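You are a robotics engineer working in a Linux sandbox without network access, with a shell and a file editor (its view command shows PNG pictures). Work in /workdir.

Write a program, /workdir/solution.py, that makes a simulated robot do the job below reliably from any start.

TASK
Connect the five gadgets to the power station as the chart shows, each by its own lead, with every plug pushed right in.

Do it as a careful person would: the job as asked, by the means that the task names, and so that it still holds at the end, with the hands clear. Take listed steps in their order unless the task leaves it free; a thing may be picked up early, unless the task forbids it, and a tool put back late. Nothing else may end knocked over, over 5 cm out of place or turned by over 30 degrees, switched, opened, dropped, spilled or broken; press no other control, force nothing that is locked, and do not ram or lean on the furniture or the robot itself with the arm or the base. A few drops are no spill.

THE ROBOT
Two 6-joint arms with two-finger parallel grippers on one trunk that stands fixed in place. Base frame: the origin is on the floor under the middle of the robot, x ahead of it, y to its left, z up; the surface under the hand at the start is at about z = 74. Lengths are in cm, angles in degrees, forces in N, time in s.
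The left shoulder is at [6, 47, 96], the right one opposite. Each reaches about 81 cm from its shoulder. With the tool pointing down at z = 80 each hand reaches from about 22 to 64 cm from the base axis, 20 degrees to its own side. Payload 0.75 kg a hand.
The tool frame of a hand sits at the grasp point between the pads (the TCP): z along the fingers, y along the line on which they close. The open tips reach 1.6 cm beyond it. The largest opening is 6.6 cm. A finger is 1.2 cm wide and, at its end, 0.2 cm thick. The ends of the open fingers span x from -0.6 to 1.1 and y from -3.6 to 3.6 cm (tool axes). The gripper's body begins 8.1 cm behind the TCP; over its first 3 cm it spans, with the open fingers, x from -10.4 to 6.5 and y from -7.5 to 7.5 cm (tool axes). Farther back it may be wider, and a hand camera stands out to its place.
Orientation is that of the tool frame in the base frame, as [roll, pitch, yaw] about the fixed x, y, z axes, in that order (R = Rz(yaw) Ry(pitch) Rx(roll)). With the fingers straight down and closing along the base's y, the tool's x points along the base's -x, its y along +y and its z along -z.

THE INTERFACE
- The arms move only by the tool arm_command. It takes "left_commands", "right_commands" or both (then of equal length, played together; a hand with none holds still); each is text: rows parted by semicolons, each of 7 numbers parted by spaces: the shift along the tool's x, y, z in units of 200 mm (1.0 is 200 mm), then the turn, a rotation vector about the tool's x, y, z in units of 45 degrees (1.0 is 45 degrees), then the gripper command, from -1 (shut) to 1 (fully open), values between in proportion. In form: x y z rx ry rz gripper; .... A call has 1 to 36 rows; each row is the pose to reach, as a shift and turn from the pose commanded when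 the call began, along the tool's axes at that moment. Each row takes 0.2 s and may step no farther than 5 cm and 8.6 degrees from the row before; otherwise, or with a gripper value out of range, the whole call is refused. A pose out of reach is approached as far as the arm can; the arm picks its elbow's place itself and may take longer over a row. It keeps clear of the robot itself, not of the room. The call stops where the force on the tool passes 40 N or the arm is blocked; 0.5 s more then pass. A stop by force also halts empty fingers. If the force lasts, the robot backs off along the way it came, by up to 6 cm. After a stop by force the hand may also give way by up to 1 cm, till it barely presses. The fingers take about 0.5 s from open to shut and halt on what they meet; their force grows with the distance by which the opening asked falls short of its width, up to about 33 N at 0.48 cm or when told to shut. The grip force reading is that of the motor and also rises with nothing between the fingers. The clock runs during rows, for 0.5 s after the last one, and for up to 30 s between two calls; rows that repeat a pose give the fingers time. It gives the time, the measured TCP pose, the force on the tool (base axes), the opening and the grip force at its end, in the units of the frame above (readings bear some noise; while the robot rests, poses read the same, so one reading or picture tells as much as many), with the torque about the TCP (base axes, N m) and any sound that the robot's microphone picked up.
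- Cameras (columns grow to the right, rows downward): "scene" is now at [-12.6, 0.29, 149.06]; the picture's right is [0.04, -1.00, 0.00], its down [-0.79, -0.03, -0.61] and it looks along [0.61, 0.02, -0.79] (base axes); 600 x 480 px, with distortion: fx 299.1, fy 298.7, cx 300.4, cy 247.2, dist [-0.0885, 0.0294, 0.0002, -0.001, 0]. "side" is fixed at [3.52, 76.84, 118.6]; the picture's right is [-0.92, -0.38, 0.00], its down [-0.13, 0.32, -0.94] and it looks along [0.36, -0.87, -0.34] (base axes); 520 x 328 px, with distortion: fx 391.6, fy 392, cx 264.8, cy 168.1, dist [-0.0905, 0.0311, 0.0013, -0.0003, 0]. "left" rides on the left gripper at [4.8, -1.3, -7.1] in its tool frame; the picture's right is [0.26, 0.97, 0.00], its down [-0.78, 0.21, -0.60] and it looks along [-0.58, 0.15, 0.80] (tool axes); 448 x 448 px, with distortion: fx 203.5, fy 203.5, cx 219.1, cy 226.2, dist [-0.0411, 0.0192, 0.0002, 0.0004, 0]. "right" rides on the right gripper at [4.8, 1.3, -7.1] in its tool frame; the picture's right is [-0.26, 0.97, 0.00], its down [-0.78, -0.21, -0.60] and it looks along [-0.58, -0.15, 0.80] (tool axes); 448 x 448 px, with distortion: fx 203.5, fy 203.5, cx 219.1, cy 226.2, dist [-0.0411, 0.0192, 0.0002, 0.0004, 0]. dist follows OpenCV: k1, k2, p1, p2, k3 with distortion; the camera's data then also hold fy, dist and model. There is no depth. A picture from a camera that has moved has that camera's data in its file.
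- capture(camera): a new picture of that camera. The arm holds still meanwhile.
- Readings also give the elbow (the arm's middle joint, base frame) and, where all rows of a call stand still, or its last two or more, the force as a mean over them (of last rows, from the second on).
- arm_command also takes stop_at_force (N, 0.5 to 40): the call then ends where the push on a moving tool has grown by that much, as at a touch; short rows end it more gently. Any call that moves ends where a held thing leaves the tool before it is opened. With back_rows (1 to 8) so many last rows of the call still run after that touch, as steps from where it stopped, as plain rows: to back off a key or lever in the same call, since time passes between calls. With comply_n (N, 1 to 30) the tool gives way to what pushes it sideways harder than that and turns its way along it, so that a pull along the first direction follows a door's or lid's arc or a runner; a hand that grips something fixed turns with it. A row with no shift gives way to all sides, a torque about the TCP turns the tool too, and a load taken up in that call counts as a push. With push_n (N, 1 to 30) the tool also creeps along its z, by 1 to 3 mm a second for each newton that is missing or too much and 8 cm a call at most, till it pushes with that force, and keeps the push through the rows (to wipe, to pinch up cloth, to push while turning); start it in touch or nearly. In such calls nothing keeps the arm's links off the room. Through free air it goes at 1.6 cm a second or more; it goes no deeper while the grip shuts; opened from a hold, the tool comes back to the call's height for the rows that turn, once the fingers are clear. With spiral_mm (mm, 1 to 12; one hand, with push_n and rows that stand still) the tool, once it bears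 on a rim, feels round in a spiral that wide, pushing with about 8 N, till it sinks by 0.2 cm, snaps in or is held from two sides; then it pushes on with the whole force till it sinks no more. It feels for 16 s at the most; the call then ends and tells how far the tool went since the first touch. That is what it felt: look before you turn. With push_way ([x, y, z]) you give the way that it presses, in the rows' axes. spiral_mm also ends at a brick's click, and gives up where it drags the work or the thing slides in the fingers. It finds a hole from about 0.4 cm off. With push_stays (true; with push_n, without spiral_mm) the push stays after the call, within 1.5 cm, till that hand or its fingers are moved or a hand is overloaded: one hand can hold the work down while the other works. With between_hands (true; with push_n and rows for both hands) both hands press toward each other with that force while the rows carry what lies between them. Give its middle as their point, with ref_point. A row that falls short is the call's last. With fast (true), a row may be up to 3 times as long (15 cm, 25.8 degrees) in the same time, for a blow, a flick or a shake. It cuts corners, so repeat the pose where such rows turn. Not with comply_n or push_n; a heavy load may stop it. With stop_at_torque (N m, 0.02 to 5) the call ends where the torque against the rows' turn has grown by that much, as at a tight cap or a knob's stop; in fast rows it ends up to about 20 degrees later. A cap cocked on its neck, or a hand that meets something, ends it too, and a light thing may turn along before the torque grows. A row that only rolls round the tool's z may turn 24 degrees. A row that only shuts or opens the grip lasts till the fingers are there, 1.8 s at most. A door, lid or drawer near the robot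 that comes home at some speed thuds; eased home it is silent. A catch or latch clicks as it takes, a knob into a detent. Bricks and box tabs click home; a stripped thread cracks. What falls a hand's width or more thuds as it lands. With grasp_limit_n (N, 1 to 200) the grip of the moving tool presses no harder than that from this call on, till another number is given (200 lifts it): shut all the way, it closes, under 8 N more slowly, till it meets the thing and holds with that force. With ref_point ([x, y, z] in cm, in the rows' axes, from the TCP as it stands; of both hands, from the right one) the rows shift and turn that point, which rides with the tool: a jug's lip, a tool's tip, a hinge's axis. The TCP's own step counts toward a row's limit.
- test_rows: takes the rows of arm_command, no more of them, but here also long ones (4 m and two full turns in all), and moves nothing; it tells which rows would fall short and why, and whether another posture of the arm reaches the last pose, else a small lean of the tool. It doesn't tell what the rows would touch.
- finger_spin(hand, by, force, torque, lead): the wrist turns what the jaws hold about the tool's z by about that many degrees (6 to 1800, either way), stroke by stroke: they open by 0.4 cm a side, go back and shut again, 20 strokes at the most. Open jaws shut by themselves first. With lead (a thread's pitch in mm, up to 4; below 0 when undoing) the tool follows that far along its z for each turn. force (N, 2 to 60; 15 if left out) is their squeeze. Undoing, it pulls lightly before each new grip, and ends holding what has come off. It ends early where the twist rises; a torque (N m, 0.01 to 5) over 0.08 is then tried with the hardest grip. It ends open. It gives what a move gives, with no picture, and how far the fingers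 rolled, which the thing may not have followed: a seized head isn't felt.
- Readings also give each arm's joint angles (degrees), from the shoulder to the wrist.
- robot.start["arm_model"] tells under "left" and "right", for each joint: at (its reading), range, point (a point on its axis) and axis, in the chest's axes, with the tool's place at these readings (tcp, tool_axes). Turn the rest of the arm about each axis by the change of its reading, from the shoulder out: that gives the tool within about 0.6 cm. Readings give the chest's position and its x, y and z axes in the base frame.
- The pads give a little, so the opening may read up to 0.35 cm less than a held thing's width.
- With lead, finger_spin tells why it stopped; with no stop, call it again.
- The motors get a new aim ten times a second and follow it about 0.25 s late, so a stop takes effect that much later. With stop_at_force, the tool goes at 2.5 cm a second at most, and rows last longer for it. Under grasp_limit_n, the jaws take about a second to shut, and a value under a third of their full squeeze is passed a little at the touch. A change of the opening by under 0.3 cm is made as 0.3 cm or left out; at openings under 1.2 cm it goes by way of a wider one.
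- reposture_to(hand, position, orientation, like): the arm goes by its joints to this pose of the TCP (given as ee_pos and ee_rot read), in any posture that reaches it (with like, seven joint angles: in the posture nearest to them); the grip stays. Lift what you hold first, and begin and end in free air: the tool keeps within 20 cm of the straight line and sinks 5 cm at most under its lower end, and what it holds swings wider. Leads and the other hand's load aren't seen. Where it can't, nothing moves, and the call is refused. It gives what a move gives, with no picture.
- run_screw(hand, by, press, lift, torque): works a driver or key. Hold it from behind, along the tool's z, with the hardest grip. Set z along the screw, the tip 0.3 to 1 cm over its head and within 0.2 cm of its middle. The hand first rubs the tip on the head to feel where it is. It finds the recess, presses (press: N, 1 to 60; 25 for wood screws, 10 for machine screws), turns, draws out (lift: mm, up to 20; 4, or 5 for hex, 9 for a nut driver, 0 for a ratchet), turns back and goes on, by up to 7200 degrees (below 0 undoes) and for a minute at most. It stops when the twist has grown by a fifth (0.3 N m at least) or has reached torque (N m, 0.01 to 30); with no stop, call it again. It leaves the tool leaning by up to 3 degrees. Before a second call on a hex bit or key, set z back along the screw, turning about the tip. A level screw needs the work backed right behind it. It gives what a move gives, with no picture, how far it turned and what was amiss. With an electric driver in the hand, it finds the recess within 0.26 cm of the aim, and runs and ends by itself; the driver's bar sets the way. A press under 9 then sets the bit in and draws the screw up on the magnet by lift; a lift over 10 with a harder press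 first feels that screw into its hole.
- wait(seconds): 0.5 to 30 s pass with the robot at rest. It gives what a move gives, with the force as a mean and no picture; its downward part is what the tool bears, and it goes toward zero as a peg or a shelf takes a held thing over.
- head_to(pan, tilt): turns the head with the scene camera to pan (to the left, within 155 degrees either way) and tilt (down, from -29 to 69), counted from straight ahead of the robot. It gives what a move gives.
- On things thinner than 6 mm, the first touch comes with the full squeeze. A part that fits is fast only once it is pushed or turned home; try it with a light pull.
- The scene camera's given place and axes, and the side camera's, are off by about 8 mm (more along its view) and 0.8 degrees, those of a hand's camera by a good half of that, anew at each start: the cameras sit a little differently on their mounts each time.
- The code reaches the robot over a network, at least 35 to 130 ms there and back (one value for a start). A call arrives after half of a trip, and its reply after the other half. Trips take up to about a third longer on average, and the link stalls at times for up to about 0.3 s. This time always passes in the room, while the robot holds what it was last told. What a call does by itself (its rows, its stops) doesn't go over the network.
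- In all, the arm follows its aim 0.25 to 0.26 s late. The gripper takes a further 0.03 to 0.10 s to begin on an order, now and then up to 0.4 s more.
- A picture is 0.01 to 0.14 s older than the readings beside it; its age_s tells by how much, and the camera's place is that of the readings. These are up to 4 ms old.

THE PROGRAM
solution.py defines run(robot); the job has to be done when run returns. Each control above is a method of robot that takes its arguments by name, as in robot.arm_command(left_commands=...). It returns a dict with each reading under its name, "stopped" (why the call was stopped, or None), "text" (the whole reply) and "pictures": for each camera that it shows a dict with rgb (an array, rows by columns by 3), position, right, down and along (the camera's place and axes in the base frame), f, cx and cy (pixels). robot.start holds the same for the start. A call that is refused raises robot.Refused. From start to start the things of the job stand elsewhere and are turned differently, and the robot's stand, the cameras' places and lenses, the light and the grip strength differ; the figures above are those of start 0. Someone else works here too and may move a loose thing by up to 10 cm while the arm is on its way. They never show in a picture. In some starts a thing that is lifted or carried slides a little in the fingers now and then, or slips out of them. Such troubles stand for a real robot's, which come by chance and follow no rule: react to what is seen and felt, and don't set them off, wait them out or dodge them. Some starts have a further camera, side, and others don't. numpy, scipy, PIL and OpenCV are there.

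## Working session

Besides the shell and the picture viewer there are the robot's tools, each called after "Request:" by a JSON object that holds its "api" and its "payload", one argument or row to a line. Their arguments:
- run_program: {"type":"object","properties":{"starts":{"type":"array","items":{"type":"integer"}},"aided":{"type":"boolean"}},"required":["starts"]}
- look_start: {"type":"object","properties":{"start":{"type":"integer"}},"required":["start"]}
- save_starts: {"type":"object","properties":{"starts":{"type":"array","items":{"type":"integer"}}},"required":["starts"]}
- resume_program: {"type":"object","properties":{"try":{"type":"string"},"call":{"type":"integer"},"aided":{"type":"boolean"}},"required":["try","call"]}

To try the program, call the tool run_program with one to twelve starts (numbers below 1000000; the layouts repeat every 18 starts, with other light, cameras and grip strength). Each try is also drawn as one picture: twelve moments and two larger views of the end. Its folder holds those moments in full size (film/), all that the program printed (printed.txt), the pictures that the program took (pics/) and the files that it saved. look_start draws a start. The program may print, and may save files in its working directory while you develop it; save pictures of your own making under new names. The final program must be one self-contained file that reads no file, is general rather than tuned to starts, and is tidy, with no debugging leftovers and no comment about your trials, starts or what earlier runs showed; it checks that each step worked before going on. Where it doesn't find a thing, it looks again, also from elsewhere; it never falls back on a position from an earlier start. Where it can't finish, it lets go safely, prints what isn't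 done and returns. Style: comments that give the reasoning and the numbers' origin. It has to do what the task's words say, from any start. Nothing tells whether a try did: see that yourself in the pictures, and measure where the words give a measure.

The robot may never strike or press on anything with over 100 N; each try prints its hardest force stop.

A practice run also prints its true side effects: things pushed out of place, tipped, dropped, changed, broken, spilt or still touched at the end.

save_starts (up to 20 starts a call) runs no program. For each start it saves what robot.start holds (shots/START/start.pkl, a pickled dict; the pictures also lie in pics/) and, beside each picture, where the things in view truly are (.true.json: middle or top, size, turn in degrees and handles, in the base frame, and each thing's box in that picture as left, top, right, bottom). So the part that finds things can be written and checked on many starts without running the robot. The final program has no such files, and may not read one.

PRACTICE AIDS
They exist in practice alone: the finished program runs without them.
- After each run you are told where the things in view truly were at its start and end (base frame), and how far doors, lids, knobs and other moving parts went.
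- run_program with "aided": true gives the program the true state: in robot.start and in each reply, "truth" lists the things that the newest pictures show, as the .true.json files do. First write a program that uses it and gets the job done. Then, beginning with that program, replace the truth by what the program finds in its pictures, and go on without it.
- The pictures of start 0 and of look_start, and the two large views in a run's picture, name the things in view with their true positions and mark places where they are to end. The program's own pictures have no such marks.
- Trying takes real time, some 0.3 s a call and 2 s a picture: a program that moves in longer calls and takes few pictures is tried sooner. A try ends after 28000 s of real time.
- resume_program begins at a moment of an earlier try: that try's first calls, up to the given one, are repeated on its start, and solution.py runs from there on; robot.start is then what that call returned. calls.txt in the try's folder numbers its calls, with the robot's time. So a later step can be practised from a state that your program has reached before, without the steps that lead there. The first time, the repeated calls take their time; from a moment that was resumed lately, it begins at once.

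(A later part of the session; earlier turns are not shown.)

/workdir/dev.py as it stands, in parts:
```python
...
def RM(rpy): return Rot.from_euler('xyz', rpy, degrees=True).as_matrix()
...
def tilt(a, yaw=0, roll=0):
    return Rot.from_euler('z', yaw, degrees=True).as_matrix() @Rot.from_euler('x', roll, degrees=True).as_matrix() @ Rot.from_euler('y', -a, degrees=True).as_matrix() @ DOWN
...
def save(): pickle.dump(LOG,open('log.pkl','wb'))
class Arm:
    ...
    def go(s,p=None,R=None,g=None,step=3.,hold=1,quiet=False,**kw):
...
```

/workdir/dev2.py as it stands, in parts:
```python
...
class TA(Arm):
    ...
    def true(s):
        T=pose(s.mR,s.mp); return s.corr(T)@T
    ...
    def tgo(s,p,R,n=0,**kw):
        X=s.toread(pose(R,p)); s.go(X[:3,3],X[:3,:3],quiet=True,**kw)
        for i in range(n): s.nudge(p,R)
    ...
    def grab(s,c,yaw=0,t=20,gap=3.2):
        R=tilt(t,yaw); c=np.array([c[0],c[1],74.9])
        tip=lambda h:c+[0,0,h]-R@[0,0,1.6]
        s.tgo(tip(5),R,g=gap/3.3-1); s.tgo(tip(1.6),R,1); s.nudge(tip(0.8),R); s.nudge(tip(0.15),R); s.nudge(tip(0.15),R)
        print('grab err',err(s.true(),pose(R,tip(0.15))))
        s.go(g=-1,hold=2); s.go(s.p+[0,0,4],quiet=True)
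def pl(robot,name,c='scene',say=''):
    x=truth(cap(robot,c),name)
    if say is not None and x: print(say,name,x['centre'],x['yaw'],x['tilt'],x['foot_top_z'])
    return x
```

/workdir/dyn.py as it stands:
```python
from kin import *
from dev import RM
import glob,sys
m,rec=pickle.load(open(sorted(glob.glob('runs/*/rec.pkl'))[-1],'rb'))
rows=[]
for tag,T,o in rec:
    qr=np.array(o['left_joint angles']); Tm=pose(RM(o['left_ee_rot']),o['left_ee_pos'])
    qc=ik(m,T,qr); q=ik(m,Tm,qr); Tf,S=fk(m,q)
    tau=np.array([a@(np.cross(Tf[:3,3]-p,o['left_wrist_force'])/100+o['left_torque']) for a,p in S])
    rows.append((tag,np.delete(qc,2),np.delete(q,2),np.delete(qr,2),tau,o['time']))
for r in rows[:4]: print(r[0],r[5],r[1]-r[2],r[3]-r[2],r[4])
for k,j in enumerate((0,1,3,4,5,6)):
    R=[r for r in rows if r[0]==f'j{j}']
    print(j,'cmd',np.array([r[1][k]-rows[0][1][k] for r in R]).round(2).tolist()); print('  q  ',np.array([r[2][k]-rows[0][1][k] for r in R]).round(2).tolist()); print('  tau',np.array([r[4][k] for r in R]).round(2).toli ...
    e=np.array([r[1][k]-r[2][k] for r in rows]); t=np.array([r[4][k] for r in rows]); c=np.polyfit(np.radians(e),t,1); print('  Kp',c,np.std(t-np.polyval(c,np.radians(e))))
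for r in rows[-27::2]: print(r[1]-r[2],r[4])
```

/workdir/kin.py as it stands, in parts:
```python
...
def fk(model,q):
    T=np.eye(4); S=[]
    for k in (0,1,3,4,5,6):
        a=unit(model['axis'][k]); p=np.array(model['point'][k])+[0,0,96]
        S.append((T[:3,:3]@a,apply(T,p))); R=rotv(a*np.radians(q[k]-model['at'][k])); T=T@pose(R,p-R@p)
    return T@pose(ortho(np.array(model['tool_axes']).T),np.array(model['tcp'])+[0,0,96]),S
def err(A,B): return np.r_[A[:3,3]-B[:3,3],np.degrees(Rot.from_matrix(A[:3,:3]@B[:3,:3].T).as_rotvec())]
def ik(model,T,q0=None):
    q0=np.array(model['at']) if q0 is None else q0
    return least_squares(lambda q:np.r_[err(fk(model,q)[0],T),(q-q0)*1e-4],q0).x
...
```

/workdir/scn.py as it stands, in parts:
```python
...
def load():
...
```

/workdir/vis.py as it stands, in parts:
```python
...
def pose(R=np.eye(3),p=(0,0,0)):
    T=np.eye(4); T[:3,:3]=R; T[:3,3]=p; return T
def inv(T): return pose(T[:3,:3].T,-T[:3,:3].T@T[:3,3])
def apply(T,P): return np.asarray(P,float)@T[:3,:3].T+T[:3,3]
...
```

View /workdir/tmp/a.png

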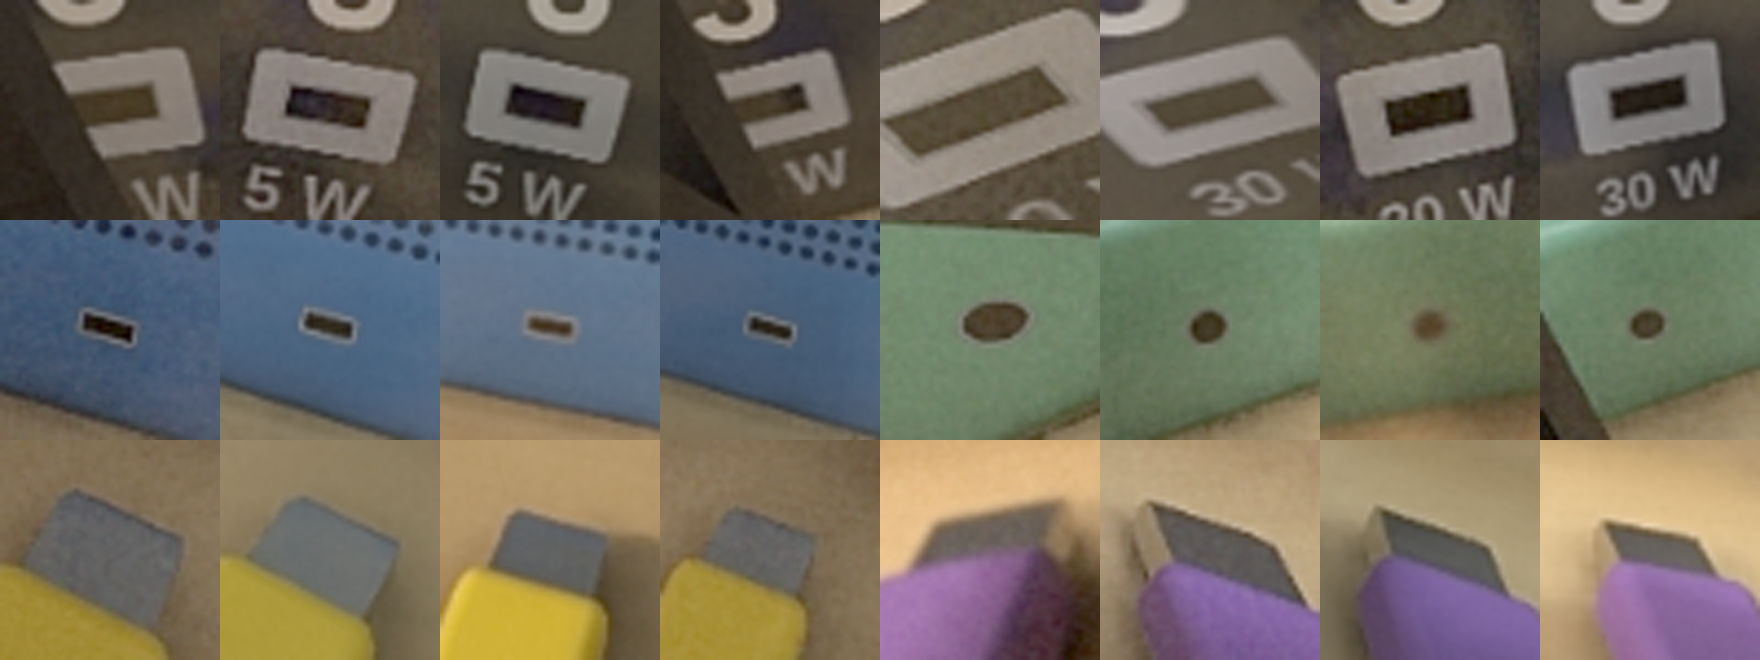

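```bash
cd /workdir; python dyn.py; head -c 1500 runs/008_start0/calls.txt
```

```text
start 5.4 [-0.15  0.66  0.3  -0.33 -0.02  0.24] [ 0.01  0.03 -0.07  0.08  0.09 -0.04] [ 0.7  -2.91 -2.64 -0.13 -0.63  0.05]
hold 8.2 [-0.12  0.61  0.22 -0.37 -0.03  0.26] [-0.06 -0.02 -0.05  0.04  0.09 -0.03] [ 0.31 -2.36 -2.1  -0.13 -0.43  0.03]
hold 10.9 [-0.11  0.53  0.19 -0.41 -0.05  0.27] [-0.04  0.01  0.02 -0.1  -0.04 -0.02] [-0.07 -1.83 -1.11 -0.12  0.04  0.03]
hold 13.7 [-0.1   0.49  0.11 -0.34 -0.    0.3 ] [-0.03 -0.04 -0.05 -0.03  0.01  0.02] [-0.41 -1.7  -0.82 -0.19  0.21  0.03]
0 cmd [0.15, 0.3, 0.45, 0.6, 0.75, 0.9, 1.05, 0.9, 0.75, 0.6, 0.45, 0.3, 0.15, 0.0, -0.15, -0.3, -0.45, -0.6, -0.75, -0.6, -0.45, -0.3, -0.15, 0.0]
  q   [0.11, 0.18, 0.31, 0.45, 0.61, 0.74, 0.86, 0.87, 0.8, 0.72, 0.46, 0.28, 0.17, -0.04, -0.22, -0.26, -0.46, -0.43, -0.56, -0.56, -0.52, -0.35, -0.15, -0.06]
  tau [-0.5, -1.29, -1.17, -0.83, -0.87, -0.52, -0.92, -0.95, -0.55, -0.53, 0.01, -0.03, 0.01, -0.12, 0.46, 0.32, 0.6, -0.35, 0.2, -0.2, -0.91, 0.53, 0.38, 0.19]
  Kp [16.43 -0.06] 0.4875155805184241
1 cmd [0.15, 0.3, 0.45, 0.6, 0.75, 0.9, 1.05, 0.9, 0.75, 0.6, 0.45, 0.3, 0.15, 0.0, -0.15, -0.3, -0.45, -0.6, -0.75, -0.6, -0.45, -0.3, -0.15, 0.0]
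  q   [-0.11, -0.12, -0.13, -0.1, 0.15, 0.19, 0.23, 0.24, 0.24, 0.2, 0.23, 0.21, 0.22, 0.24, 0.25, 0.31, 0.29, 0.28, 0.21, 0.22, 0.2, 0.17, 0.13, 0.18]
  tau [-2.01, -1.41, -2.2, -2.69, 0.19, -0.3, -2.42, -3.03, -1.36, -0.23, 0.9, -0.06, 1.1, 0.79, 2.61, 0.44, 3.23, 0.61, 1.99, 0.95, 1.71, 1.59, -0.61, 0.08]
  Kp [-30.17  -0.02] 1.3514760645105448
3 cmd [0.15, 0.3, 0.45, 0.6, 0.75, 0.9, 1.05, 0.9, 0.75, 0.6, 0.45, 0.3, 0.15, -0.0, -0.15, -0.3, -0.45, -0.6, -0.75, -0.6, -0.45, -0.3, -0.15, -0.0]
  q   [-0.38, -0.32, -0.36, -0.17, 0.49, 0.49, 0.45, 0.49, 0.46, 0.63, 0.6, 0.26, 0.08, -0.04, -0.3, -0.57, -0.65, -0.67, -0.78, -0.72, -0.78, -0.58, -0.65, -0.56]
  tau [-1.61, -0.93, -3.63, -4.14, -4.29, -0.77, -2.34, -2.22, 1.08, 3.74, 5.44, 5.45, 4.59, 5.46, 5.68, 5.18, 2.93, 4.05, 2.07, -0.01, -2.05, -2.61, -4.0, -4.05]
  Kp [-372.02    1.65] 2.2743901096052426
4 cmd [0.3, 0.6, 0.9, 1.2, 1.5, 1.8, 2.1, 1.8, 1.5, 1.2, 0.9, 0.6, 0.3, 0.0, -0.3, -0.6, -0.9, -1.2, -1.5, -1.2, -0.9, -0.6, -0.3, 0.0]
  q   [0.34, 0.61, 0.69, 1.11, 1.48, 1.79, 2.11, 2.32, 1.65, 1.64, 1.6, 0.93, 0.94, 0.26, 0.22, -0.39, -0.4, -0.4, -0.96, -1.09, -0.53, -0.53, -0.11, 0.17]
  tau [-0.34, -0.28, -0.43, -0.1, -0.26, -0.37, 0.01, 0.16, -0.24, 0.14, 0.3, 0.14, 0.03, -0.11, 0.1, -0.15, -0.08, 0.07, -0.13, -0.02, 0.23, -0.24, 0.02, 0.09]
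  Kp [0.82 0.04] 0.26060277327009446
5 cmd [0.3, 0.6, 0.9, 1.2, 1.5, 1.8, 2.1, 1.8, 1.5, 1.2, 0.9, 0.6, 0.3, 0.0, -0.3, -0.6, -0.9, -1.2, -1.5, -1.2, -0.9, -0.6, -0.3, 0.0]
  q   [0.23, 0.51, 0.61, 1.41, 1.41, 1.74, 1.76, 1.76, 1.91, 1.93, 1.47, 1.4, 0.24, 0.22, 0.32, -0.32, -0.33, -0.65, -0.73, -0.65, -0.63, -0.61, -0.56, 0.31]
  tau [-1.29, -0.57, -0.39, 0.84, -0.45, 0.69, -0.25, -0.24, 0.91, 1.65, 0.65, 2.73, -2.1, 0.75, 1.59, 0.05, 1.29, 0.67, 2.06, 0.01, 0.99, 0.37, -1.35, 1.13]
  Kp [-121.23   -0.19] 1.4395701915538732
6 cmd [0.3, 0.6, 0.9, 1.2, 1.5, 1.8, 2.1, 1.8, 1.5, 1.2, 0.9, 0.6, 0.3, -0.0, -0.3, -0.6, -0.9, -1.2, -1.5, -1.2, -0.9, -0.6, -0.3, -0.0]
  q   [-0.24, 0.31, 0.76, 0.76, 1.33, 1.4, 1.86, 1.86, 1.79, 1.79, 0.99, 1.0, 0.92, -0.27, -0.24, -0.24, -0.54, -0.89, -1.07, -1.03, -1.03, -0.51, -0.55, -0.51]
  tau [-0.08, -0.01, 0.02, 0.05, 0.02, 0.04, 0.02, 0.04, 0.1, 0.1, 0.11, 0.06, 0.12, 0.04, 0.13, 0.12, 0.09, 0.12, 0.09, 0.08, 0.12, 0.03, -0.0, -0.08]
  Kp [-3.94  0.02] 0.04826165299015652
[-0.14 -0.02 -0.1  -0.23 -0.42  0.36] [-0.21  2.58  5.36  0.54  2.52 -0.06]
[-0.28  0.18 -0.38 -0.22 -0.33  0.1 ] [0.02 1.37 3.68 0.47 2.14 0.02]
[-0.23  0.35 -0.57 -0.1  -0.26  0.07] [-0.18  2.25  5.3   0.52  2.98 -0.06]
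[-0.19  0.5  -0.52 -0.13 -0.25  0.08] [-0.37  1.95  5.35  0.49  3.04 -0.04]
[-0.16  0.67 -0.48 -0.21 -0.15  0.13] [-0.43  1.99  5.98  0.57  3.39 -0.02]
[-0.24  0.63 -0.51 -0.18 -0.1   0.01] [-0.4   1.94  6.4   0.67  3.7   0.02]
[-0.13  0.5  -0.25 -0.23  0.02  0.19] [-0.45  0.59  3.03  0.2   1.81 -0.02]
[-0.02  0.27  0.15 -0.3  -0.1   0.38] [-0.15 -1.14 -0.42 -0.15  0.02 -0.04]
[ 0.04  0.1   0.49 -0.35 -0.24  0.51] [-0.26 -1.09 -1.56 -0.22 -0.81  0.04]
[ 0.04 -0.1   0.56 -0.5  -0.29  0.57] [ 0.41 -1.91 -4.13 -0.3  -2.13  0.04]
[-0.01 -0.35  0.68 -0.42 -0.49  0.44] [ 0.16 -1.49 -4.18 -0.44 -2.25 -0.02]
[ 0.05 -0.53  0.8  -0.38 -0.48  0.55] [ 0.29 -1.22 -3.77 -0.28 -2.01  0.03]
[ 0.12 -0.72  0.89 -0.43 -0.49  0.62] [ 0.14 -0.67 -2.22 -0.18 -1.21  0.01]
[ 0.16 -0.88  1.   -0.5  -0.57  0.69] [ 0.44 -1.21 -4.42 -0.36 -2.56  0.03]
1 2.6 s arm_command
2 5.4 s arm_command
3 8.2 s arm_command
4 10.9 s arm_command
5 13.7 s arm_command
6 14.5 s arm_command
7 15.3 s arm_command
8 16.1 s arm_command
9 16.9 s arm_command
10 17.6 s arm_command
11 18.4 s arm_command
12 19.2 s arm_command
13 20.0 s arm_command
14 20.8 s arm_command
15 21.6 s arm_command
16 22.4 s arm_command
17 23.1 s arm_command
18 23.9 s arm_command
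19 24.7 s arm_command
20 25.5 s arm_command
21 26.3 s arm_command
22 27.1 s arm_command
23 28.0 s arm_command
24 28.8 s arm_command
25 29.6 s arm_command
26 30.4 s arm_command
27 31.1 s arm_command
28 31.9 s arm_command
29 32.7 s arm_command
30 33.5 s arm_command
31 34.3 s arm_command
32 35.1 s arm_command
33 35.9 s arm_command
34 36.8 s arm_command
35 37.6 s arm_command
36 38.3 s arm_command
37 39.1 s arm_command
38 39.9 s arm_command
39 40.7 s arm_command
40 41.5 s arm_command
41 42.2 s arm_command
42 43.2 s arm_command
43 44.0 s arm_command
44 44.8 s arm_command
45 45.6 s arm_command
46 46.4 s arm_command
47 47.2 s arm_command
48 48.0 s arm_command
49 48.7 s arm_command
50 49.5 s arm_command
51 50.3 s arm_command
52 51.1 s arm_command
53 51.9 s arm_command
54 52.6 s arm_command
55 53.4 s arm_command
56 54.2 s arm_command
57 55.0 s arm_command
58 55.8 s arm_command
59 56.5 s arm_command
60 57.5 s arm_command
61 58.3 s arm_command
62 59.1 s arm_command
63 59.9 s arm_command
64 60.7 s arm_command
65 61.5 s arm_command
66 62.2 s arm_command
67 63.0 s arm_command
68 63.8 s arm_command
69 64.6 s arm_co
```

```bash
cd /workdir; cat > solution.py <<'E'
import sys; sys.path.insert(0,'/workdir')
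from dev2 import *
def run(robot):
    L=TA(robot,'left'); R=TA(robot,'right')
    R.go([28,-40,98],tilt(0),quiet=True)
    name='yellow wide plug'
    L.grab([38.6,27.9]); 
    Rt=tilt(20)
    L.tgo([37,4.7,81],Rt); L.tgo([37,4.7,79.2],Rt,1)
    offs=[]
    def note(say):
        x=pl(robot,name,'left',None); T=L.true(); offs.append(apply(inv(T),x['centre']))
        print(say,x['centre'],x['yaw'],x['tilt'],x['foot_top_z'],'fk',apply(T,np.mean(offs[:8],0)),'rot',err(T,pose(Rt))[3:],'F',L.o['left_wrist_force'],'cmd-meas',L.p-L.mp,L.o['stopped'] or '')
    note('a')
    for d in (4,3.2,2.5,2,1.6,1.3,1.0,0.8,0.6,0.4,0.2):
        tgt=np.array([45.7-2.2,4.72,78.08])-Rt@np.mean(offs[:8],0)
        e=tgt-[d,0,0]-L.true()[:3,3]
        L.go(L.p+e*[1,.6,.6],quiet=True); note(d)
    for i in range(14):
        L.go(L.p+[.15,0,0],quiet=True,hold=2); note('push')
        if L.o['stopped']: break
    save()
E
```

```text
(no output)
```

Request:
{"api": "run_program", "payload": {
  "starts": [0],
  "aided": true
}}

```text
start 0: the program ran to its end; ended at 43 s after 55 calls; force stops 1, the hardest at 40 N; side effects: ch yellow a is still touched; picture: runs/009_start0/film.png
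truly, at the start (base frame, cm): red charging lead middle [27.2, -15.5, 75.1]; red wide plug middle [38.6, -12.6, 75.3], turned -90.0 degrees; red small plug middle [38.6, -18.4, 75.5], turned -90.0 degrees; yellow charging lead middle [27.2, 25.0, 75.1]; yellow wide plug middle [38.6, 27.9, 75.3], turned -90.0 degrees; yellow small plug middle [38.5, 22.1, 75.3], turned -90.0 degrees; black charging lead middle [27.2, 11.5, 75.1]; black wide plug middle [38.6, 14.4, 75.3], turned -90.0 degrees; black small plug middle [38.6, 8.6, 75.5], turned -90.0 degrees; white charging lead middle [27.2, -29.0, 75.1]; white wide plug middle [38.6, -26.1, 75.3], turned -90.0 degrees; white small plug middle [38.5, -31.9, 75.3], turned -90.0 degrees; purple charging lead middle [27.2, -2.0, 75.1]; purple wide plug middle [38.6, 0.9, 75.3], turned -90.0 degrees; purple small plug middle [38.5, -4.9, 75.3], turned -90.0 degrees; charging board middle [37.7, -2.0, 76.0], turned -90.0 degrees
truly, at the end (base frame, cm): red charging lead middle [27.2, -15.5, 75.1]; red wide plug middle [38.6, -12.6, 75.3], turned -90.0 degrees; red small plug middle [38.6, -18.4, 75.5], turned -90.0 degrees; yellow charging lead middle [31.5, 10.7, 77.2]; yellow wide plug middle [43.5, 4.6, 78.1], turned -89.0 degrees; yellow small plug middle [39.0, 20.7, 75.5], turned 132.0 degrees; black charging lead middle [27.2, 10.8, 75.1]; black wide plug middle [38.6, 14.4, 75.3], turned -87.0 degrees; black small plug middle [38.6, 8.6, 75.5], turned -90.0 degrees; white charging lead middle [27.2, -29.0, 75.1]; white wide plug middle [38.6, -26.1, 75.3], turned -90.0 degrees; white small plug middle [38.5, -31.9, 75.3], turned -90.0 degrees; purple charging lead middle [27.2, -2.0, 75.1]; purple wide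 plug middle [38.6, 0.9, 75.3], turned -90.0 degrees; purple small plug middle [38.5, -4.9, 75.3], turned -90.0 degrees; power station middle [51.2, 1.0, 79.1], turned -90.0 degrees
84  4.83 78.06] rot [ 0.11 -0.18  0.07] F [-13.5, 17.3, 1.6] cmd-meas [ 0.05  0.11 -0.16] 
1.3 [42.2, 4.7, 78.2] -90.0 90 [77.7, 78.6] fk [42.25  4.71 78.15] rot [ 0.14 -0.29  0.11] F [-13.2, 16.6, 2.3] cmd-meas [-0.    0.16 -0.22] 
1.0 [42.5, 4.7, 78.1] -90.0 90 [77.7, 78.6] fk [42.52  4.72 78.13] rot [ 0.16 -0.3   0.12] F [-13.0, 17.9, 2.0] cmd-meas [-0.02  0.16 -0.25] 
0.8 [42.7, 4.8, 78.2] -90.0 90 [77.7, 78.6] fk [42.69  4.85 78.16] rot [ 0.26 -0.2   0.16] F [-12.7, 15.6, 1.6] cmd-meas [ 0.    0.05 -0.3 ] 
0.6 [42.9, 4.7, 78.1] -90.0 90 [77.7, 78.6] fk [42.85  4.66 78.14] rot [ 0.18 -0.31  0.14] F [-13.3, 18.3, 1.5] cmd-meas [ 0.06  0.15 -0.33] 
0.4 [43.1, 4.7, 78.1] -90.0 90 [77.6, 78.6] fk [43.12  4.67 78.07] rot [ 0.29 -0.21  0.2 ] F [-13.8, 16.8, 2.6] cmd-meas [ 0.04  0.19 -0.29] 
0.2 [43.2, 4.7, 78.1] -90.0 90 [77.7, 78.6] fk [43.19  4.67 78.13] rot [ 0.29 -0.21  0.21] F [-13.7, 16.8, 1.5] cmd-meas [ 0.16  0.23 -0.34] 
push [43.4, 4.7, 78.1] -90.0 90 [77.6, 78.5] fk [43.35  4.68 78.09] rot [ 0.3  -0.21  0.21] F [-13.4, 17.4, 2.6] cmd-meas [ 0.15  0.22 -0.3 ] 
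push [43.4, 4.7, 78.1] -90.0 90 [77.6, 78.6] fk [43.4   4.66 78.1 ] rot [ 0.31 -0.21  0.12] F [-12.6, 15.5, 2.4] cmd-meas [ 0.25  0.24 -0.31] 
push [43.4, 4.7, 78.1] -90.0 90 [77.6, 78.6] fk [43.4   4.65 78.08] rot [ 0.31 -0.02  0.13] F [-15.6, 18.1, 3.3] cmd-meas [ 0.4   0.26 -0.3 ] 
push [43.4, 4.7, 78.1] -90.0 90 [77.6, 78.6] fk [43.4   4.65 78.08] rot [0.4  0.08 0.17] F [-17.9, 19.5, 4.0] cmd-meas [ 0.55  0.27 -0.3 ] 
push [43.4, 4.7, 78.1] -90.0 89 [77.6, 78.6] fk [43.41  4.63 78.09] rot [0.49 0.27 0.32] F [-20.5, 22.0, 5.3] cmd-meas [ 0.69  0.29 -0.31] 
push [43.4, 4.7, 78.1] -90.0 89 [77.6, 78.6] fk [43.42  4.63 78.08] rot [0.59 0.37 0.36] F [-21.8, 21.1, 6.2] cmd-meas [ 0.83  0.3  -0.31] 
push [43.4, 4.7, 78.1] -90.0 89 [77.6, 78.6] fk [43.43  4.62 78.07] rot [0.49 0.47 0.43] F [-19.5, 18.1, 8.3] cmd-meas [ 0.97  0.31 -0.3 ] 
push [43.5, 4.6, 78.1] -90.0 89 [77.6, 78.6] fk [43.53  4.59 78.09] rot [0.5  0.46 0.34] F [-23.6, 23.9, 8.0] cmd-meas [ 1.02  0.34 -0.32] 
push [43.5, 4.6, 78.1] -90.0 89 [77.6, 78.6] fk [43.54  4.58 78.1 ] rot [0.6  0.66 0.29] F [-24.0, 22.0, 8.1] cmd-meas [ 1.16  0.36 -0.33] 
push [43.5, 4.6, 78.1] -89.0 89 [77.6, 78.6] fk [43.52  4.6  78.12] rot [0.88 0.76 0.4 ] F [-1.3, 1.8, 0.2] cmd-meas [0. 0. 0.] stopped in row 3 (left hand): the force on the tool passed its limit at 40 N (the readings are from after the stop); the commanded pose is now the measured one
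```

```bash
cd /workdir; cat runs/009_start0/printed.txt | head -12; sed -n 20,40p runs/009_start0/calls.txt; python - <<'E'
import pickle
for r in ('006_start0','006_start2','006_start3','006_start13','009_start0'):
    S=set()
    for c,t,o in pickle.load(open(f'runs/{r}/log.pkl','rb')):
        for x in o.get('truth',[]):
            if 'plug' not in x['name'] and 'lead' not in x['name']: S.add((x['name'],tuple(x['centre']),tuple(x.get('size',[])),x.get('yaw'),str({k:v for k,v in x.items() if k not in('name','centre','size','yaw','box')})))
    for s in sorted(S): print(r,s)
E
```

```text
grab err [-0.01  0.   -0.08  0.15 -0.14 -0.11]
left go [38.2  29.35 76.52] -> [38.27, 29.03, 76.89] [-178.5, 18.8, -174.0] F [-3.3, 0.6, 3.5] 1.57 33.0 
a [37.9, 4.3, 78.4] -90.0 90 [77.9, 78.9] fk [37.9  4.3 78.4] rot [-0.51 -0.44 -0.03] F [3.7, -4.0, 4.7] cmd-meas [-0.42  0.51 -0.61] 
4 [39.1, 5.0, 77.8] -90.0 90 [77.4, 78.3] fk [39.08  4.95 77.82] rot [ 0.22 -0.2   0.01] F [-11.8, 15.0, 3.5] cmd-meas [ 0.05  0.17 -0.24] 
3.2 [40.4, 4.8, 78.0] -90.0 90 [77.5, 78.5] fk [40.42  4.77 77.99] rot [ 0.02 -0.25 -0.01] F [-12.1, 16.7, 2.1] cmd-meas [-0.07  0.24 -0.25] 
2.5 [41.0, 4.8, 78.0] -90.0 90 [77.6, 78.5] fk [40.97  4.77 78.01] rot [ 0.06 -0.16  0.03] F [-12.6, 17.0, 2.3] cmd-meas [-0.03  0.23 -0.21] 
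2 [41.5, 4.8, 78.0] -90.0 90 [77.6, 78.5] fk [41.49  4.8  78.  ] rot [ 0.09 -0.17  0.05] F [-12.4, 17.4, 2.9] cmd-meas [-0.01  0.18 -0.16] 
1.6 [41.8, 4.8, 78.1] -90.0 90 [77.6, 78.5] fk [41.84  4.83 78.06] rot [ 0.11 -0.18  0.07] F [-13.5, 17.3, 1.6] cmd-meas [ 0.05  0.11 -0.16] 
1.3 [42.2, 4.7, 78.2] -90.0 90 [77.7, 78.6] fk [42.25  4.71 78.15] rot [ 0.14 -0.29  0.11] F [-13.2, 16.6, 2.3] cmd-meas [-0.    0.16 -0.22] 
1.0 [42.5, 4.7, 78.1] -90.0 90 [77.7, 78.6] fk [42.52  4.72 78.13] rot [ 0.16 -0.3   0.12] F [-13.0, 17.9, 2.0] cmd-meas [-0.02  0.16 -0.25] 
0.8 [42.7, 4.8, 78.2] -90.0 90 [77.7, 78.6] fk [42.69  4.85 78.16] rot [ 0.26 -0.2   0.16] F [-12.7, 15.6, 1.6] cmd-meas [ 0.    0.05 -0.3 ] 
0.6 [42.9, 4.7, 78.1] -90.0 90 [77.7, 78.6] fk [42.85  4.66 78.14] rot [ 0.18 -0.31  0.14] F [-13.3, 18.3, 1.5] cmd-meas [ 0.06  0.15 -0.33] 
20 22.3 s arm_command
21 22.4 s capture
22 23.4 s arm_command
23 23.4 s capture
24 24.5 s arm_command
25 24.5 s capture
26 25.5 s arm_command
27 25.6 s capture
28 26.6 s arm_command
29 26.7 s capture
30 27.7 s arm_command
31 27.8 s capture
32 28.8 s arm_command
33 28.8 s capture
34 29.9 s arm_command
35 29.9 s capture
36 31.1 s arm_command
37 31.2 s capture
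38 32.4 s arm_command
39 32.5 s capture
40 33.6 s arm_command
006_start0 ('alarm clock', (54.3, 18.0, 78.8), (7.8, 4.5, 7.8), -90.0, "{'tilt': 0, 'foot_top_z': [74.9, 82.7]}")
006_start0 ('battery pack', (51.6, -34.0, 76.9), (6.8, 10.0, 4.0), -90.0, "{'tilt': 0, 'foot_top_z': [74.9, 78.9]}")
006_start0 ('charging board', (37.7, -2.0, 76.0), (74.0, 40.0, 4.1), -90.0, "{'tilt': 0, 'foot_top_z': [74.0, 78.1]}")
006_start0 ('mini fan', (53.6, -15.0, 80.0), (6.6, 6.0, 10.2), -90.0, "{'tilt': 0, 'foot_top_z': [74.9, 85.1]}")
006_start0 ('night light', (53.3, -24.5, 79.5), (6.6, 6.6, 9.2), -90.0, "{'tilt': 0, 'foot_top_z': [74.9, 84.1]}")
006_start0 ('travel speaker', (53.8, 28.5, 78.6), (9.0, 5.5, 7.5), -90.0, "{'tilt': 0, 'foot_top_z': [74.9, 82.4]}")
006_start2 ('alarm clock', (54.4, 13.0, 78.8), (7.8, 4.5, 7.8), -90.0, "{'tilt': 0, 'foot_top_z': [74.9, 82.7]}")
006_start2 ('battery pack', (51.6, -39.0, 76.9), (6.8, 10.0, 4.0), -90.0, "{'tilt': 0, 'foot_top_z': [74.9, 78.9]}")
006_start2 ('charging board', (37.7, -7.0, 76.0), (74.0, 40.0, 4.1), -90.0, "{'tilt': 0, 'foot_top_z': [74.0, 78.1]}")
006_start2 ('mini fan', (53.6, -20.0, 80.0), (6.6, 6.0, 10.2), -90.0, "{'tilt': 0, 'foot_top_z': [74.9, 85.1]}")
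006_start2 ('night light', (53.3, -29.5, 79.5), (6.6, 6.6, 9.2), -90.0, "{'tilt': 0, 'foot_top_z': [74.9, 84.1]}")
006_start2 ('travel speaker', (53.9, 23.5, 78.6), (9.0, 5.5, 7.5), -90.0, "{'tilt': 0, 'foot_top_z': [74.9, 82.4]}")
006_start3 ('alarm clock', (59.4, 23.0, 78.8), (7.8, 4.5, 7.8), -90.0, "{'tilt': 0, 'foot_top_z': [74.9, 82.7]}")
006_start3 ('battery pack', (56.6, -29.0, 76.9), (6.8, 10.0, 4.0), -90.0, "{'tilt': 0, 'foot_top_z': [74.9, 78.9]}")
006_start3 ('charging board', (42.7, 3.0, 76.0), (74.0, 40.0, 4.1), -90.0, "{'tilt': 0, 'foot_top_z': [74.0, 78.1]}")
006_start3 ('mini fan', (58.6, -10.0, 80.0), (6.6, 6.0, 10.2), -90.0, "{'tilt': 0, 'foot_top_z': [74.9, 85.1]}")
006_start3 ('night light', (58.3, -19.5, 79.5), (6.6, 6.6, 9.2), -90.0, "{'tilt': 0, 'foot_top_z': [74.9, 84.1]}")
006_start3 ('travel speaker', (58.9, 33.5, 78.6), (9.0, 5.5, 7.5), -90.0, "{'tilt': 0, 'foot_top_z': [74.9, 82.4]}")
006_start13 ('alarm clock', (59.4, 23.0, 78.8), (7.8, 4.5, 7.8), -90.0, "{'tilt': 0, 'foot_top_z': [74.9, 82.7]}")
006_start13 ('battery pack', (56.6, -29.0, 76.9), (6.8, 10.0, 4.0), -90.0, "{'tilt': 0, 'foot_top_z': [74.9, 78.9]}")
006_start13 ('charging board', (42.7, 3.0, 76.0), (74.0, 40.0, 4.1), -90.0, "{'tilt': 0, 'foot_top_z': [74.0, 78.1]}")
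006_start13 ('mini fan', (58.6, -10.0, 80.0), (6.6, 6.0, 10.2), -90.0, "{'tilt': 0, 'foot_top_z': [74.9, 85.1]}")
006_start13 ('night light', (58.3, -19.5, 79.5), (6.6, 6.6, 9.2), -90.0, "{'tilt': 0, 'foot_top_z': [74.9, 84.1]}")
006_start13 ('travel speaker', (58.9, 33.5, 78.6), (9.0, 5.5, 7.5), -90.0, "{'tilt': 0, 'foot_top_z': [74.9, 82.4]}")
009_start0 ('charging board', (37.7, -2.0, 76.0), (74.0, 40.0, 4.1), -90.0, "{'tilt': 0, 'foot_top_z': [74.0, 78.1]}")
009_start0 ('power station', (51.1, 1.0, 79.1), (21.0, 11.0, 8.5), -90.0, "{'tilt': 0, 'foot_top_z': [74.9, 83.4]}")
009_start0 ('power station', (51.2, 1.0, 79.1), (21.0, 11.0, 8.5), -90.0, "{'tilt': 0, 'foot_top_z': [74.9, 83.4]}")
```

```bash
cd /workdir; cat > solution.py <<'E'
import sys; sys.path.insert(0,'/workdir')
from dev2 import *
def run(robot):
    L=TA(robot,'left'); R=TA(robot,'right')
    R.go([28,-40,98],tilt(0),quiet=True)
    name='yellow wide plug'
    L.grab([38.6,27.9]); 
    Rt=tilt(20)
    L.tgo([37,4.7,81],Rt); L.tgo([37,4.7,79.2],Rt,1)
    offs=[]
    def note(say,pic=True):
        T=L.true(); x=None
        if pic: x=pl(robot,name,'left',None); offs.append(apply(inv(T),x['centre']))
        if say is not None: print(say,(x['centre'],x['yaw'],x['tilt']) if x else '','fk',apply(T,np.mean(offs[:10],0)),'rot',err(T,pose(Rt))[3:],'F',L.o['left_wrist_force'],'cmd-meas',L.p-L.mp,L.o['stopped'] or '')
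    note('a')
    for k,(dy,dz) in enumerate(((0,0),(0.08,0),(0,0.1),(0,-0.1),(0.08,0.1),(0.08,-0.1),(0.16,0))):
        print('---',dy,dz)
        for d in (4,3.2,2.5,2,1.6,1.3,1.0,0.8,0.6,0.45,0.3,0.15)[2*(k>0):]:
            tgt=np.array([43.4,4.8+dy,78.1+dz])-Rt@np.mean(offs[:10],0)
            e=tgt-[d,0,0]-L.true()[:3,3]
            L.go(L.p+e*[1,.5,.5],quiet=True); note(None,k==0)
        note('pre')
        for i in range(4):
            L.go(L.p+[.2,0,0],quiet=True,hold=2); note('push',i==3)
        if apply(L.true(),np.mean(offs[:10],0))[0]>43.65:
            for i in range(10):
                L.go(L.p+[.15,0,0],quiet=True,hold=2); note('more')
                if L.o['stopped']: break
            break
        L.go(L.p+[-4,0,0.4],quiet=True,step=.5)
    save()
E
```

```text
(no output)
```

Request:
{"api": "run_program", "payload": {
  "starts": [0],
  "aided": true
}}

```text
start 0: the program ran to its end; ended at 144 s after 146 calls; force stops 0; side effects: ch yellow a is still touched; picture: runs/010_start0/film.png
truly, at the start (base frame, cm): red charging lead middle [27.2, -15.5, 75.1]; red wide plug middle [38.6, -12.6, 75.3], turned -90.0 degrees; red small plug middle [38.6, -18.4, 75.5], turned -90.0 degrees; yellow charging lead middle [27.2, 25.0, 75.1]; yellow wide plug middle [38.6, 27.9, 75.3], turned -90.0 degrees; yellow small plug middle [38.5, 22.1, 75.3], turned -90.0 degrees; black charging lead middle [27.2, 11.5, 75.1]; black wide plug middle [38.6, 14.4, 75.3], turned -90.0 degrees; black small plug middle [38.6, 8.6, 75.5], turned -90.0 degrees; white charging lead middle [27.2, -29.0, 75.1]; white wide plug middle [38.6, -26.1, 75.3], turned -90.0 degrees; white small plug middle [38.5, -31.9, 75.3], turned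 -90.0 degrees; purple charging lead middle [27.2, -2.0, 75.1]; purple wide plug middle [38.6, 0.9, 75.3], turned -90.0 degrees; purple small plug middle [38.5, -4.9, 75.3], turned -90.0 degrees; charging board middle [37.7, -2.0, 76.0], turned -90.0 degrees
truly, at the end (base frame, cm): red charging lead middle [27.2, -15.5, 75.1]; red wide plug middle [38.6, -12.6, 75.3], turned -90.0 degrees; red small plug middle [38.6, -18.4, 75.5], turned -90.0 degrees; yellow charging lead middle [30.5, 10.6, 75.6]; yellow wide plug middle [40.1, 5.3, 76.9], turned -90.0 degrees; yellow small plug middle [38.4, 20.4, 75.3], turned -34.0 degrees; black charging lead middle [27.2, 10.7, 75.1]; black wide plug middle [38.6, 14.4, 75.3], turned -86.0 degrees; black small plug middle [38.7, 8.6, 75.5], turned -87.0 degrees; white charging lead middle [27.2, -29.0, 75.1]; white wide plug middle [38.6, -26.1, 75.3], turned -90.0 degrees; white small plug middle [38.5, -31.9, 75.3], turned -90.0 degrees; purple charging lead middle [27.2, -2.0, 75.1]; purple wide plug middle [38.6, 0.9, 75.3], turned -90.0 degrees; purple small plug middle [38.5, -4.9, 75.3], turned -90.0 degrees; charging board middle [37.7, -2.0, 76.0], turned -90.0 degrees
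12] F [-15.2, 16.8, 3.2] cmd-meas [ 0.35  0.35 -0.24] 
push ([43.5, 4.8, 78.1], -90.0, 90) fk [43.52  4.79 78.07] rot [0.6  0.19 0.03] F [-16.0, 17.4, 4.7] cmd-meas [ 0.51  0.37 -0.24] 
--- 0 -0.1
pre ([43.3, 4.8, 78.0], -90.0, 90) fk [43.3  4.8 78. ] rot [0.77 0.   0.28] F [-10.9, 12.1, 2.3] cmd-meas [ 0.07  0.21 -0.27] 
push  fk [43.4   4.78 78.09] rot [ 0.69 -0.    0.15] F [-13.6, 16.6, 2.1] cmd-meas [ 0.17  0.23 -0.36] 
push  fk [43.43  4.7  78.07] rot [ 0.59 -0.01  0.22] F [-14.7, 17.5, 2.1] cmd-meas [ 0.34  0.31 -0.34] 
push  fk [43.47  4.66 78.08] rot [0.69 0.19 0.18] F [-17.8, 19.8, 3.7] cmd-meas [ 0.5   0.36 -0.35] 
push ([43.5, 4.7, 78.1], -90.0, 90) fk [43.51  4.68 78.05] rot [0.69 0.38 0.19] F [-19.3, 20.8, 5.5] cmd-meas [ 0.66  0.34 -0.33] 
--- 0.08 0.1
pre ([43.2, 4.9, 78.3], -90.0, 90) fk [43.17  4.84 78.24] rot [0.86 0.1  0.32] F [-12.6, 14.6, 3.3] cmd-meas [ 0.2   0.14 -0.27] 
push  fk [43.4   4.83 78.3 ] rot [ 0.78 -0.01  0.2 ] F [-13.1, 16.8, 2.7] cmd-meas [ 0.17  0.14 -0.33] 
push  fk [43.49  4.83 78.23] rot [0.69 0.09 0.17] F [-13.7, 17.1, 1.7] cmd-meas [ 0.27  0.14 -0.26] 
push  fk [43.55  4.72 78.14] rot [0.79 0.28 0.22] F [-16.5, 19.1, 3.0] cmd-meas [ 0.41  0.26 -0.17] 
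push ([43.6, 4.8, 78.2], -90.0, 89) fk [43.57  4.69 78.14] rot [0.79 0.38 0.23] F [-16.7, 19.8, 2.9] cmd-meas [ 0.59  0.29 -0.18] 
--- 0.08 -0.1
pre ([43.2, 4.9, 78.0], -90.0, 89) fk [43.23  4.91 77.98] rot [0.86 0.11 0.3 ] F [-9.5, 10.4, 3.2] cmd-meas [ 0.14  0.17 -0.21] 
push  fk [43.39  4.79 78.02] rot [ 0.68 -0.    0.25] F [-13.8, 16.5, 1.8] cmd-meas [ 0.18  0.29 -0.25] 
push  fk [43.47  4.73 78.1 ] rot [ 0.6  -0.01  0.02] F [-15.1, 16.3, 3.2] cmd-meas [ 0.3   0.35 -0.33] 
push  fk [43.52  4.68 78.1 ] rot [0.6  0.09 0.14] F [-15.9, 18.3, 3.2] cmd-meas [ 0.45  0.4  -0.33] 
push ([43.5, 4.7, 78.1], -89.0, 89) fk [43.58  4.7  78.08] rot [0.78 0.38 0.33] F [-18.7, 21.0, 5.3] cmd-meas [ 0.59  0.4  -0.32] 
--- 0.16 0
pre ([43.2, 5.0, 78.1], -90.0, 90) fk [43.21  4.91 78.1 ] rot [0.76 0.01 0.27] F [-7.7, 9.0, 2.1] cmd-meas [ 0.16  0.3  -0.18] 
push  fk [43.39  4.93 78.17] rot [0.69 0.   0.15] F [-14.1, 17.0, 2.3] cmd-meas [ 0.18  0.28 -0.25] 
push  fk [43.46  4.88 78.08] rot [0.69 0.1  0.15] F [-14.0, 18.8, 3.6] cmd-meas [ 0.31  0.33 -0.16] 
push  fk [43.57  4.78 78.11] rot [0.7  0.19 0.17] F [-16.2, 17.9, 3.3] cmd-meas [ 0.4   0.44 -0.19] 
push ([43.6, 4.8, 78.1], -90.0, 89) fk [43.61  4.74 78.11] rot [0.7  0.38 0.09] F [-18.1, 17.8, 2.3] cmd-meas [ 0.56  0.48 -0.2 ]
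```

```bash
cd /workdir; cat runs/010_start0/printed.txt | cut -c1-200
```

```text
grab err [-0.04  0.01 -0.2   0.03  0.05  0.25]
left go [38.03 29.65 76.45] -> [38.19, 29.2, 76.73] [-179.0, 18.5, -173.9] F [1.9, -3.4, 1.6] 1.57 32.7 
a ([37.8, 4.5, 78.3], -90.0, 90) fk [37.8  4.5 78.3] rot [-0.43 -0.12 -0.11] F [2.8, -5.9, 4.3] cmd-meas [-0.34  0.53 -0.52] 
--- 0 0
pre ([43.2, 4.8, 78.1], -90.0, 90) fk [43.23  4.8  78.02] rot [0.67 0.   0.24] F [-13.0, 17.2, 1.4] cmd-meas [ 0.13  0.2  -0.2 ] 
push  fk [43.37  4.78 78.07] rot [ 0.58 -0.    0.21] F [-14.2, 17.2, 2.5] cmd-meas [ 0.19  0.22 -0.25] 
push  fk [43.45  4.72 78.1 ] rot [0.69 0.09 0.17] F [-11.9, 13.3, 2.5] cmd-meas [ 0.31  0.28 -0.28] 
push  fk [43.5   4.69 78.09] rot [0.7  0.19 0.07] F [-16.0, 17.7, 2.8] cmd-meas [ 0.46  0.31 -0.27] 
push ([43.5, 4.7, 78.1], -90.0, 90) fk [43.51  4.68 78.09] rot [0.87 0.48 0.37] F [-19.6, 21.6, 4.7] cmd-meas [ 0.65  0.34 -0.28] 
--- 0.08 0
pre ([43.3, 4.9, 78.0], -90.0, 90) fk [43.31  4.87 78.01] rot [0.67 0.   0.23] F [-13.0, 17.9, 3.3] cmd-meas [ 0.11  0.08 -0.17] 
push  fk [43.4   4.8  78.07] rot [ 0.59 -0.    0.11] F [-14.3, 17.9, 2.1] cmd-meas [ 0.22  0.14 -0.23] 
push  fk [43.47  4.73 78.07] rot [0.69 0.09 0.16] F [-15.6, 19.0, 2.7] cmd-meas [ 0.35  0.22 -0.23] 
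push  fk [43.51  4.69 78.06] rot [0.69 0.29 0.18] F [-17.9, 20.5, 3.5] cmd-meas [ 0.51  0.27 -0.23] 
push ([43.5, 4.7, 78.1], -90.0, 90) fk [43.54  4.68 78.08] rot [0.87 0.58 0.37] F [-20.3, 22.0, 6.3] cmd-meas [ 0.68  0.29 -0.25] 
--- 0 0.1
pre ([43.1, 4.9, 78.2], -90.0, 90) fk [43.14  4.84 78.15] rot [ 0.66 -0.    0.34] F [-8.8, 10.3, 5.0] cmd-meas [ 0.09  0.32 -0.32] 
push  fk [43.27  4.92 77.99] rot [0.76 0.11 0.27] F [-14.0, 16.5, 3.2] cmd-meas [ 0.16  0.24 -0.16] 
push  fk [43.41  4.93 78.03] rot [0.68 0.01 0.24] F [-13.6, 16.6, 2.7] cmd-meas [ 0.22  0.23 -0.2 ] 
push  fk [43.48  4.81 78.07] rot [0.6  0.1  0.12] F [-15.2, 16.8, 3.2] cmd-meas [ 0.35  0.35 -0.24] 
push ([43.5, 4.8, 78.1], -90.0, 90) fk [43.52  4.79 78.07] rot [0.6  0.19 0.03] F [-16.0, 17.4, 4.7] cmd-meas [ 0.51  0.37 -0.24] 
--- 0 -0.1
pre ([43.3, 4.8, 78.0], -90.0, 90) fk [43.3  4.8 78. ] rot [0.77 0.   0.28] F [-10.9, 12.1, 2.3] cmd-meas [ 0.07  0.21 -0.27] 
push  fk [43.4   4.78 78.09] rot [ 0.69 -0.    0.15] F [-13.6, 16.6, 2.1] cmd-meas [ 0.17  0.23 -0.36] 
push  fk [43.43  4.7  78.07] rot [ 0.59 -0.01  0.22] F [-14.7, 17.5, 2.1] cmd-meas [ 0.34  0.31 -0.34] 
push  fk [43.47  4.66 78.08] rot [0.69 0.19 0.18] F [-17.8, 19.8, 3.7] cmd-meas [ 0.5   0.36 -0.35] 
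push ([43.5, 4.7, 78.1], -90.0, 90) fk [43.51  4.68 78.05] rot [0.69 0.38 0.19] F [-19.3, 20.8, 5.5] cmd-meas [ 0.66  0.34 -0.33] 
--- 0.08 0.1
pre ([43.2, 4.9, 78.3], -90.0, 90) fk [43.17  4.84 78.24] rot [0.86 0.1  0.32] F [-12.6, 14.6, 3.3] cmd-meas [ 0.2   0.14 -0.27] 
push  fk [43.4   4.83 78.3 ] rot [ 0.78 -0.01  0.2 ] F [-13.1, 16.8, 2.7] cmd-meas [ 0.17  0.14 -0.33] 
push  fk [43.49  4.83 78.23] rot [0.69 0.09 0.17] F [-13.7, 17.1, 1.7] cmd-meas [ 0.27  0.14 -0.26] 
push  fk [43.55  4.72 78.14] rot [0.79 0.28 0.22] F [-16.5, 19.1, 3.0] cmd-meas [ 0.41  0.26 -0.17] 
push ([43.6, 4.8, 78.2], -90.0, 89) fk [43.57  4.69 78.14] rot [0.79 0.38 0.23] F [-16.7, 19.8, 2.9] cmd-meas [ 0.59  0.29 -0.18] 
--- 0.08 -0.1
pre ([43.2, 4.9, 78.0], -90.0, 89) fk [43.23  4.91 77.98] rot [0.86 0.11 0.3 ] F [-9.5, 10.4, 3.2] cmd-meas [ 0.14  0.17 -0.21] 
push  fk [43.39  4.79 78.02] rot [ 0.68 -0.    0.25] F [-13.8, 16.5, 1.8] cmd-meas [ 0.18  0.29 -0.25] 
push  fk [43.47  4.73 78.1 ] rot [ 0.6  -0.01  0.02] F [-15.1, 16.3, 3.2] cmd-meas [ 0.3   0.35 -0.33] 
push  fk [43.52  4.68 78.1 ] rot [0.6  0.09 0.14] F [-15.9, 18.3, 3.2] cmd-meas [ 0.45  0.4  -0.33] 
push ([43.5, 4.7, 78.1], -89.0, 89) fk [43.58  4.7  78.08] rot [0.78 0.38 0.33] F [-18.7, 21.0, 5.3] cmd-meas [ 0.59  0.4  -0.32] 
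--- 0.16 0
pre ([43.2, 5.0, 78.1], -90.0, 90) fk [43.21  4.91 78.1 ] rot [0.76 0.01 0.27] F [-7.7, 9.0, 2.1] cmd-meas [ 0.16  0.3  -0.18] 
push  fk [43.39  4.93 78.17] rot [0.69 0.   0.15] F [-14.1, 17.0, 2.3] cmd-meas [ 0.18  0.28 -0.25] 
push  fk [43.46  4.88 78.08] rot [0.69 0.1  0.15] F [-14.0, 18.8, 3.6] cmd-meas [ 0.31  0.33 -0.16] 
push  fk [43.57  4.78 78.11] rot [0.7  0.19 0.17] F [-16.2, 17.9, 3.3] cmd-meas [ 0.4   0.44 -0.19] 
push ([43.6, 4.8, 78.1], -90.0, 89) fk [43.61  4.74 78.11] rot [0.7  0.38 0.09] F [-18.1, 17.8, 2.3] cmd-meas [ 0.56  0.48 -0.2 ] 
```

```bash
cd /workdir; python - <<'E'
import pickle
from kin import *
from dev import RM
m=pickle.load(open('shots/0/start.pkl','rb'))['arm_model']['left']
for c,t,o in pickle.load(open(f'runs/009_start0/log.pkl','rb'))[8:]:
    qr=np.array(o['left_joint angles']); Tm=pose(RM(o['left_ee_rot']),o['left_ee_pos']); q=ik(m,Tm,qr); Tf,S=fk(m,q)
    tau=np.array([a@(np.cross(Tf[:3,3]-p,o['left_wrist_force'])/100+o['left_torque']) for a,p in S])
    print(np.delete(q,2),o['left_wrist_force'],o['left_torque'],tau)
J=np.array([np.cross(a,Tf[:3,3]-p) for a,p in S]).T*np.pi/180; print(J); print([ (a,p) for a,p in S])
E
```

```text
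[ 53.64  43.97  75.67 -18.02  51.56  68.31] [-12.7, 15.6, 1.6] [-0.27, -0.24, -0.12] [-0.32  2.07  5.98  0.47  3.46 -0.03]
[ 53.62  44.35  74.99 -18.02  51.71  68.22] [-13.3, 18.3, 1.5] [-0.25, -0.24, -0.09] [-1.09  2.56  6.85  0.37  4.02 -0.01]
[ 53.37  44.8   74.25 -17.83  52.05  67.79] [-13.8, 16.8, 2.6] [-0.24, -0.24, -0.1] [-0.37  1.82  6.2   0.47  3.78 -0.02]
[ 53.31  44.81  74.09 -17.79  52.17  67.67] [-13.7, 16.8, 1.5] [-0.24, -0.22, -0.12] [-0.4   2.42  6.5   0.5   3.8  -0.04]
[ 53.16  45.01  73.78 -17.74  52.24  67.47] [-13.4, 17.4, 2.6] [-0.21, -0.22, -0.11] [-0.79  1.89  6.29  0.35  3.88 -0.04]
[ 53.12  45.07  73.64 -17.7   52.28  67.3 ] [-12.6, 15.5, 2.4] [-0.12, -0.16, -0.03] [-0.5   1.78  5.78  0.41  3.61  0.01]
[ 53.07  45.16  73.45 -17.43  52.44  67.07] [-15.6, 18.1, 3.3] [-0.25, -0.26, -0.12] [-0.13  1.76  6.64  0.54  4.13 -0.04]
[ 53.07  45.25  73.25 -17.34  52.68  66.98] [-17.9, 19.5, 4.0] [-0.3, -0.23, -0.07] [0.25 1.76 7.23 0.79 4.55 0.02]
[ 53.04  45.4   72.89 -17.12  53.07  66.87] [-20.5, 22.0, 5.3] [-0.27, -0.2, -0.04] [0.37 1.67 8.06 0.91 5.25 0.04]
[ 53.03  45.5   72.66 -17.03  53.31  66.77] [-21.8, 21.1, 6.2] [-0.26, -0.26, -0.03] [1.24 1.15 7.77 1.07 5.18 0.05]
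[ 52.98  45.52  72.63 -16.87  53.29  66.73] [-19.5, 18.1, 8.3] [-0.07, -0.17, 0.04] [ 1.32 -0.42  6.09  0.89  4.61  0.06]
[ 52.9   45.64  72.34 -16.8   53.4   66.48] [-23.6, 23.9, 8.0] [-0.23, -0.27, 0.06] [0.84 0.71 8.33 1.03 5.83 0.13]
[ 52.86  45.76  72.04 -16.57  53.71  66.17] [-24.0, 22.0, 8.1] [-0.25, -0.27, -0.02] [1.79 0.43 7.84 1.19 5.51 0.06]
[ 52.9   45.9   71.71 -16.57  54.22  66.16] [-1.3, 1.8, 0.2] [-0.32, -0.2, -0.08] [-0.05 -0.12  0.3   0.02  0.05  0.02]
[[-0.72 -0.17 -0.35 -0.24 -0.16 -0.  ]
 [-0.65  0.23  0.46 -0.13  0.31  0.  ]
 [-0.   -0.97 -0.52 -0.07 -0.04 -0.  ]]
[(array([ 0.,  0., -1.]), array([ 6. , 47. , 91.2])), (array([0.8, 0.6, 0. ]), array([ 6., 47., 96.])), (array([0.8, 0.6, 0. ]), array([ 21.49,  26.51, 112.6 ])), (array([-0.53,  0.71,  0.46]), array([ 32.18,  12.38, 103.34])), (array([0.84, 0.47, 0.25]), array([37.53,  5.31, 98.7 ])), (array([-0.28, -0.01,  0.96]), array([40.46,  5.46, 88.65]))]
```

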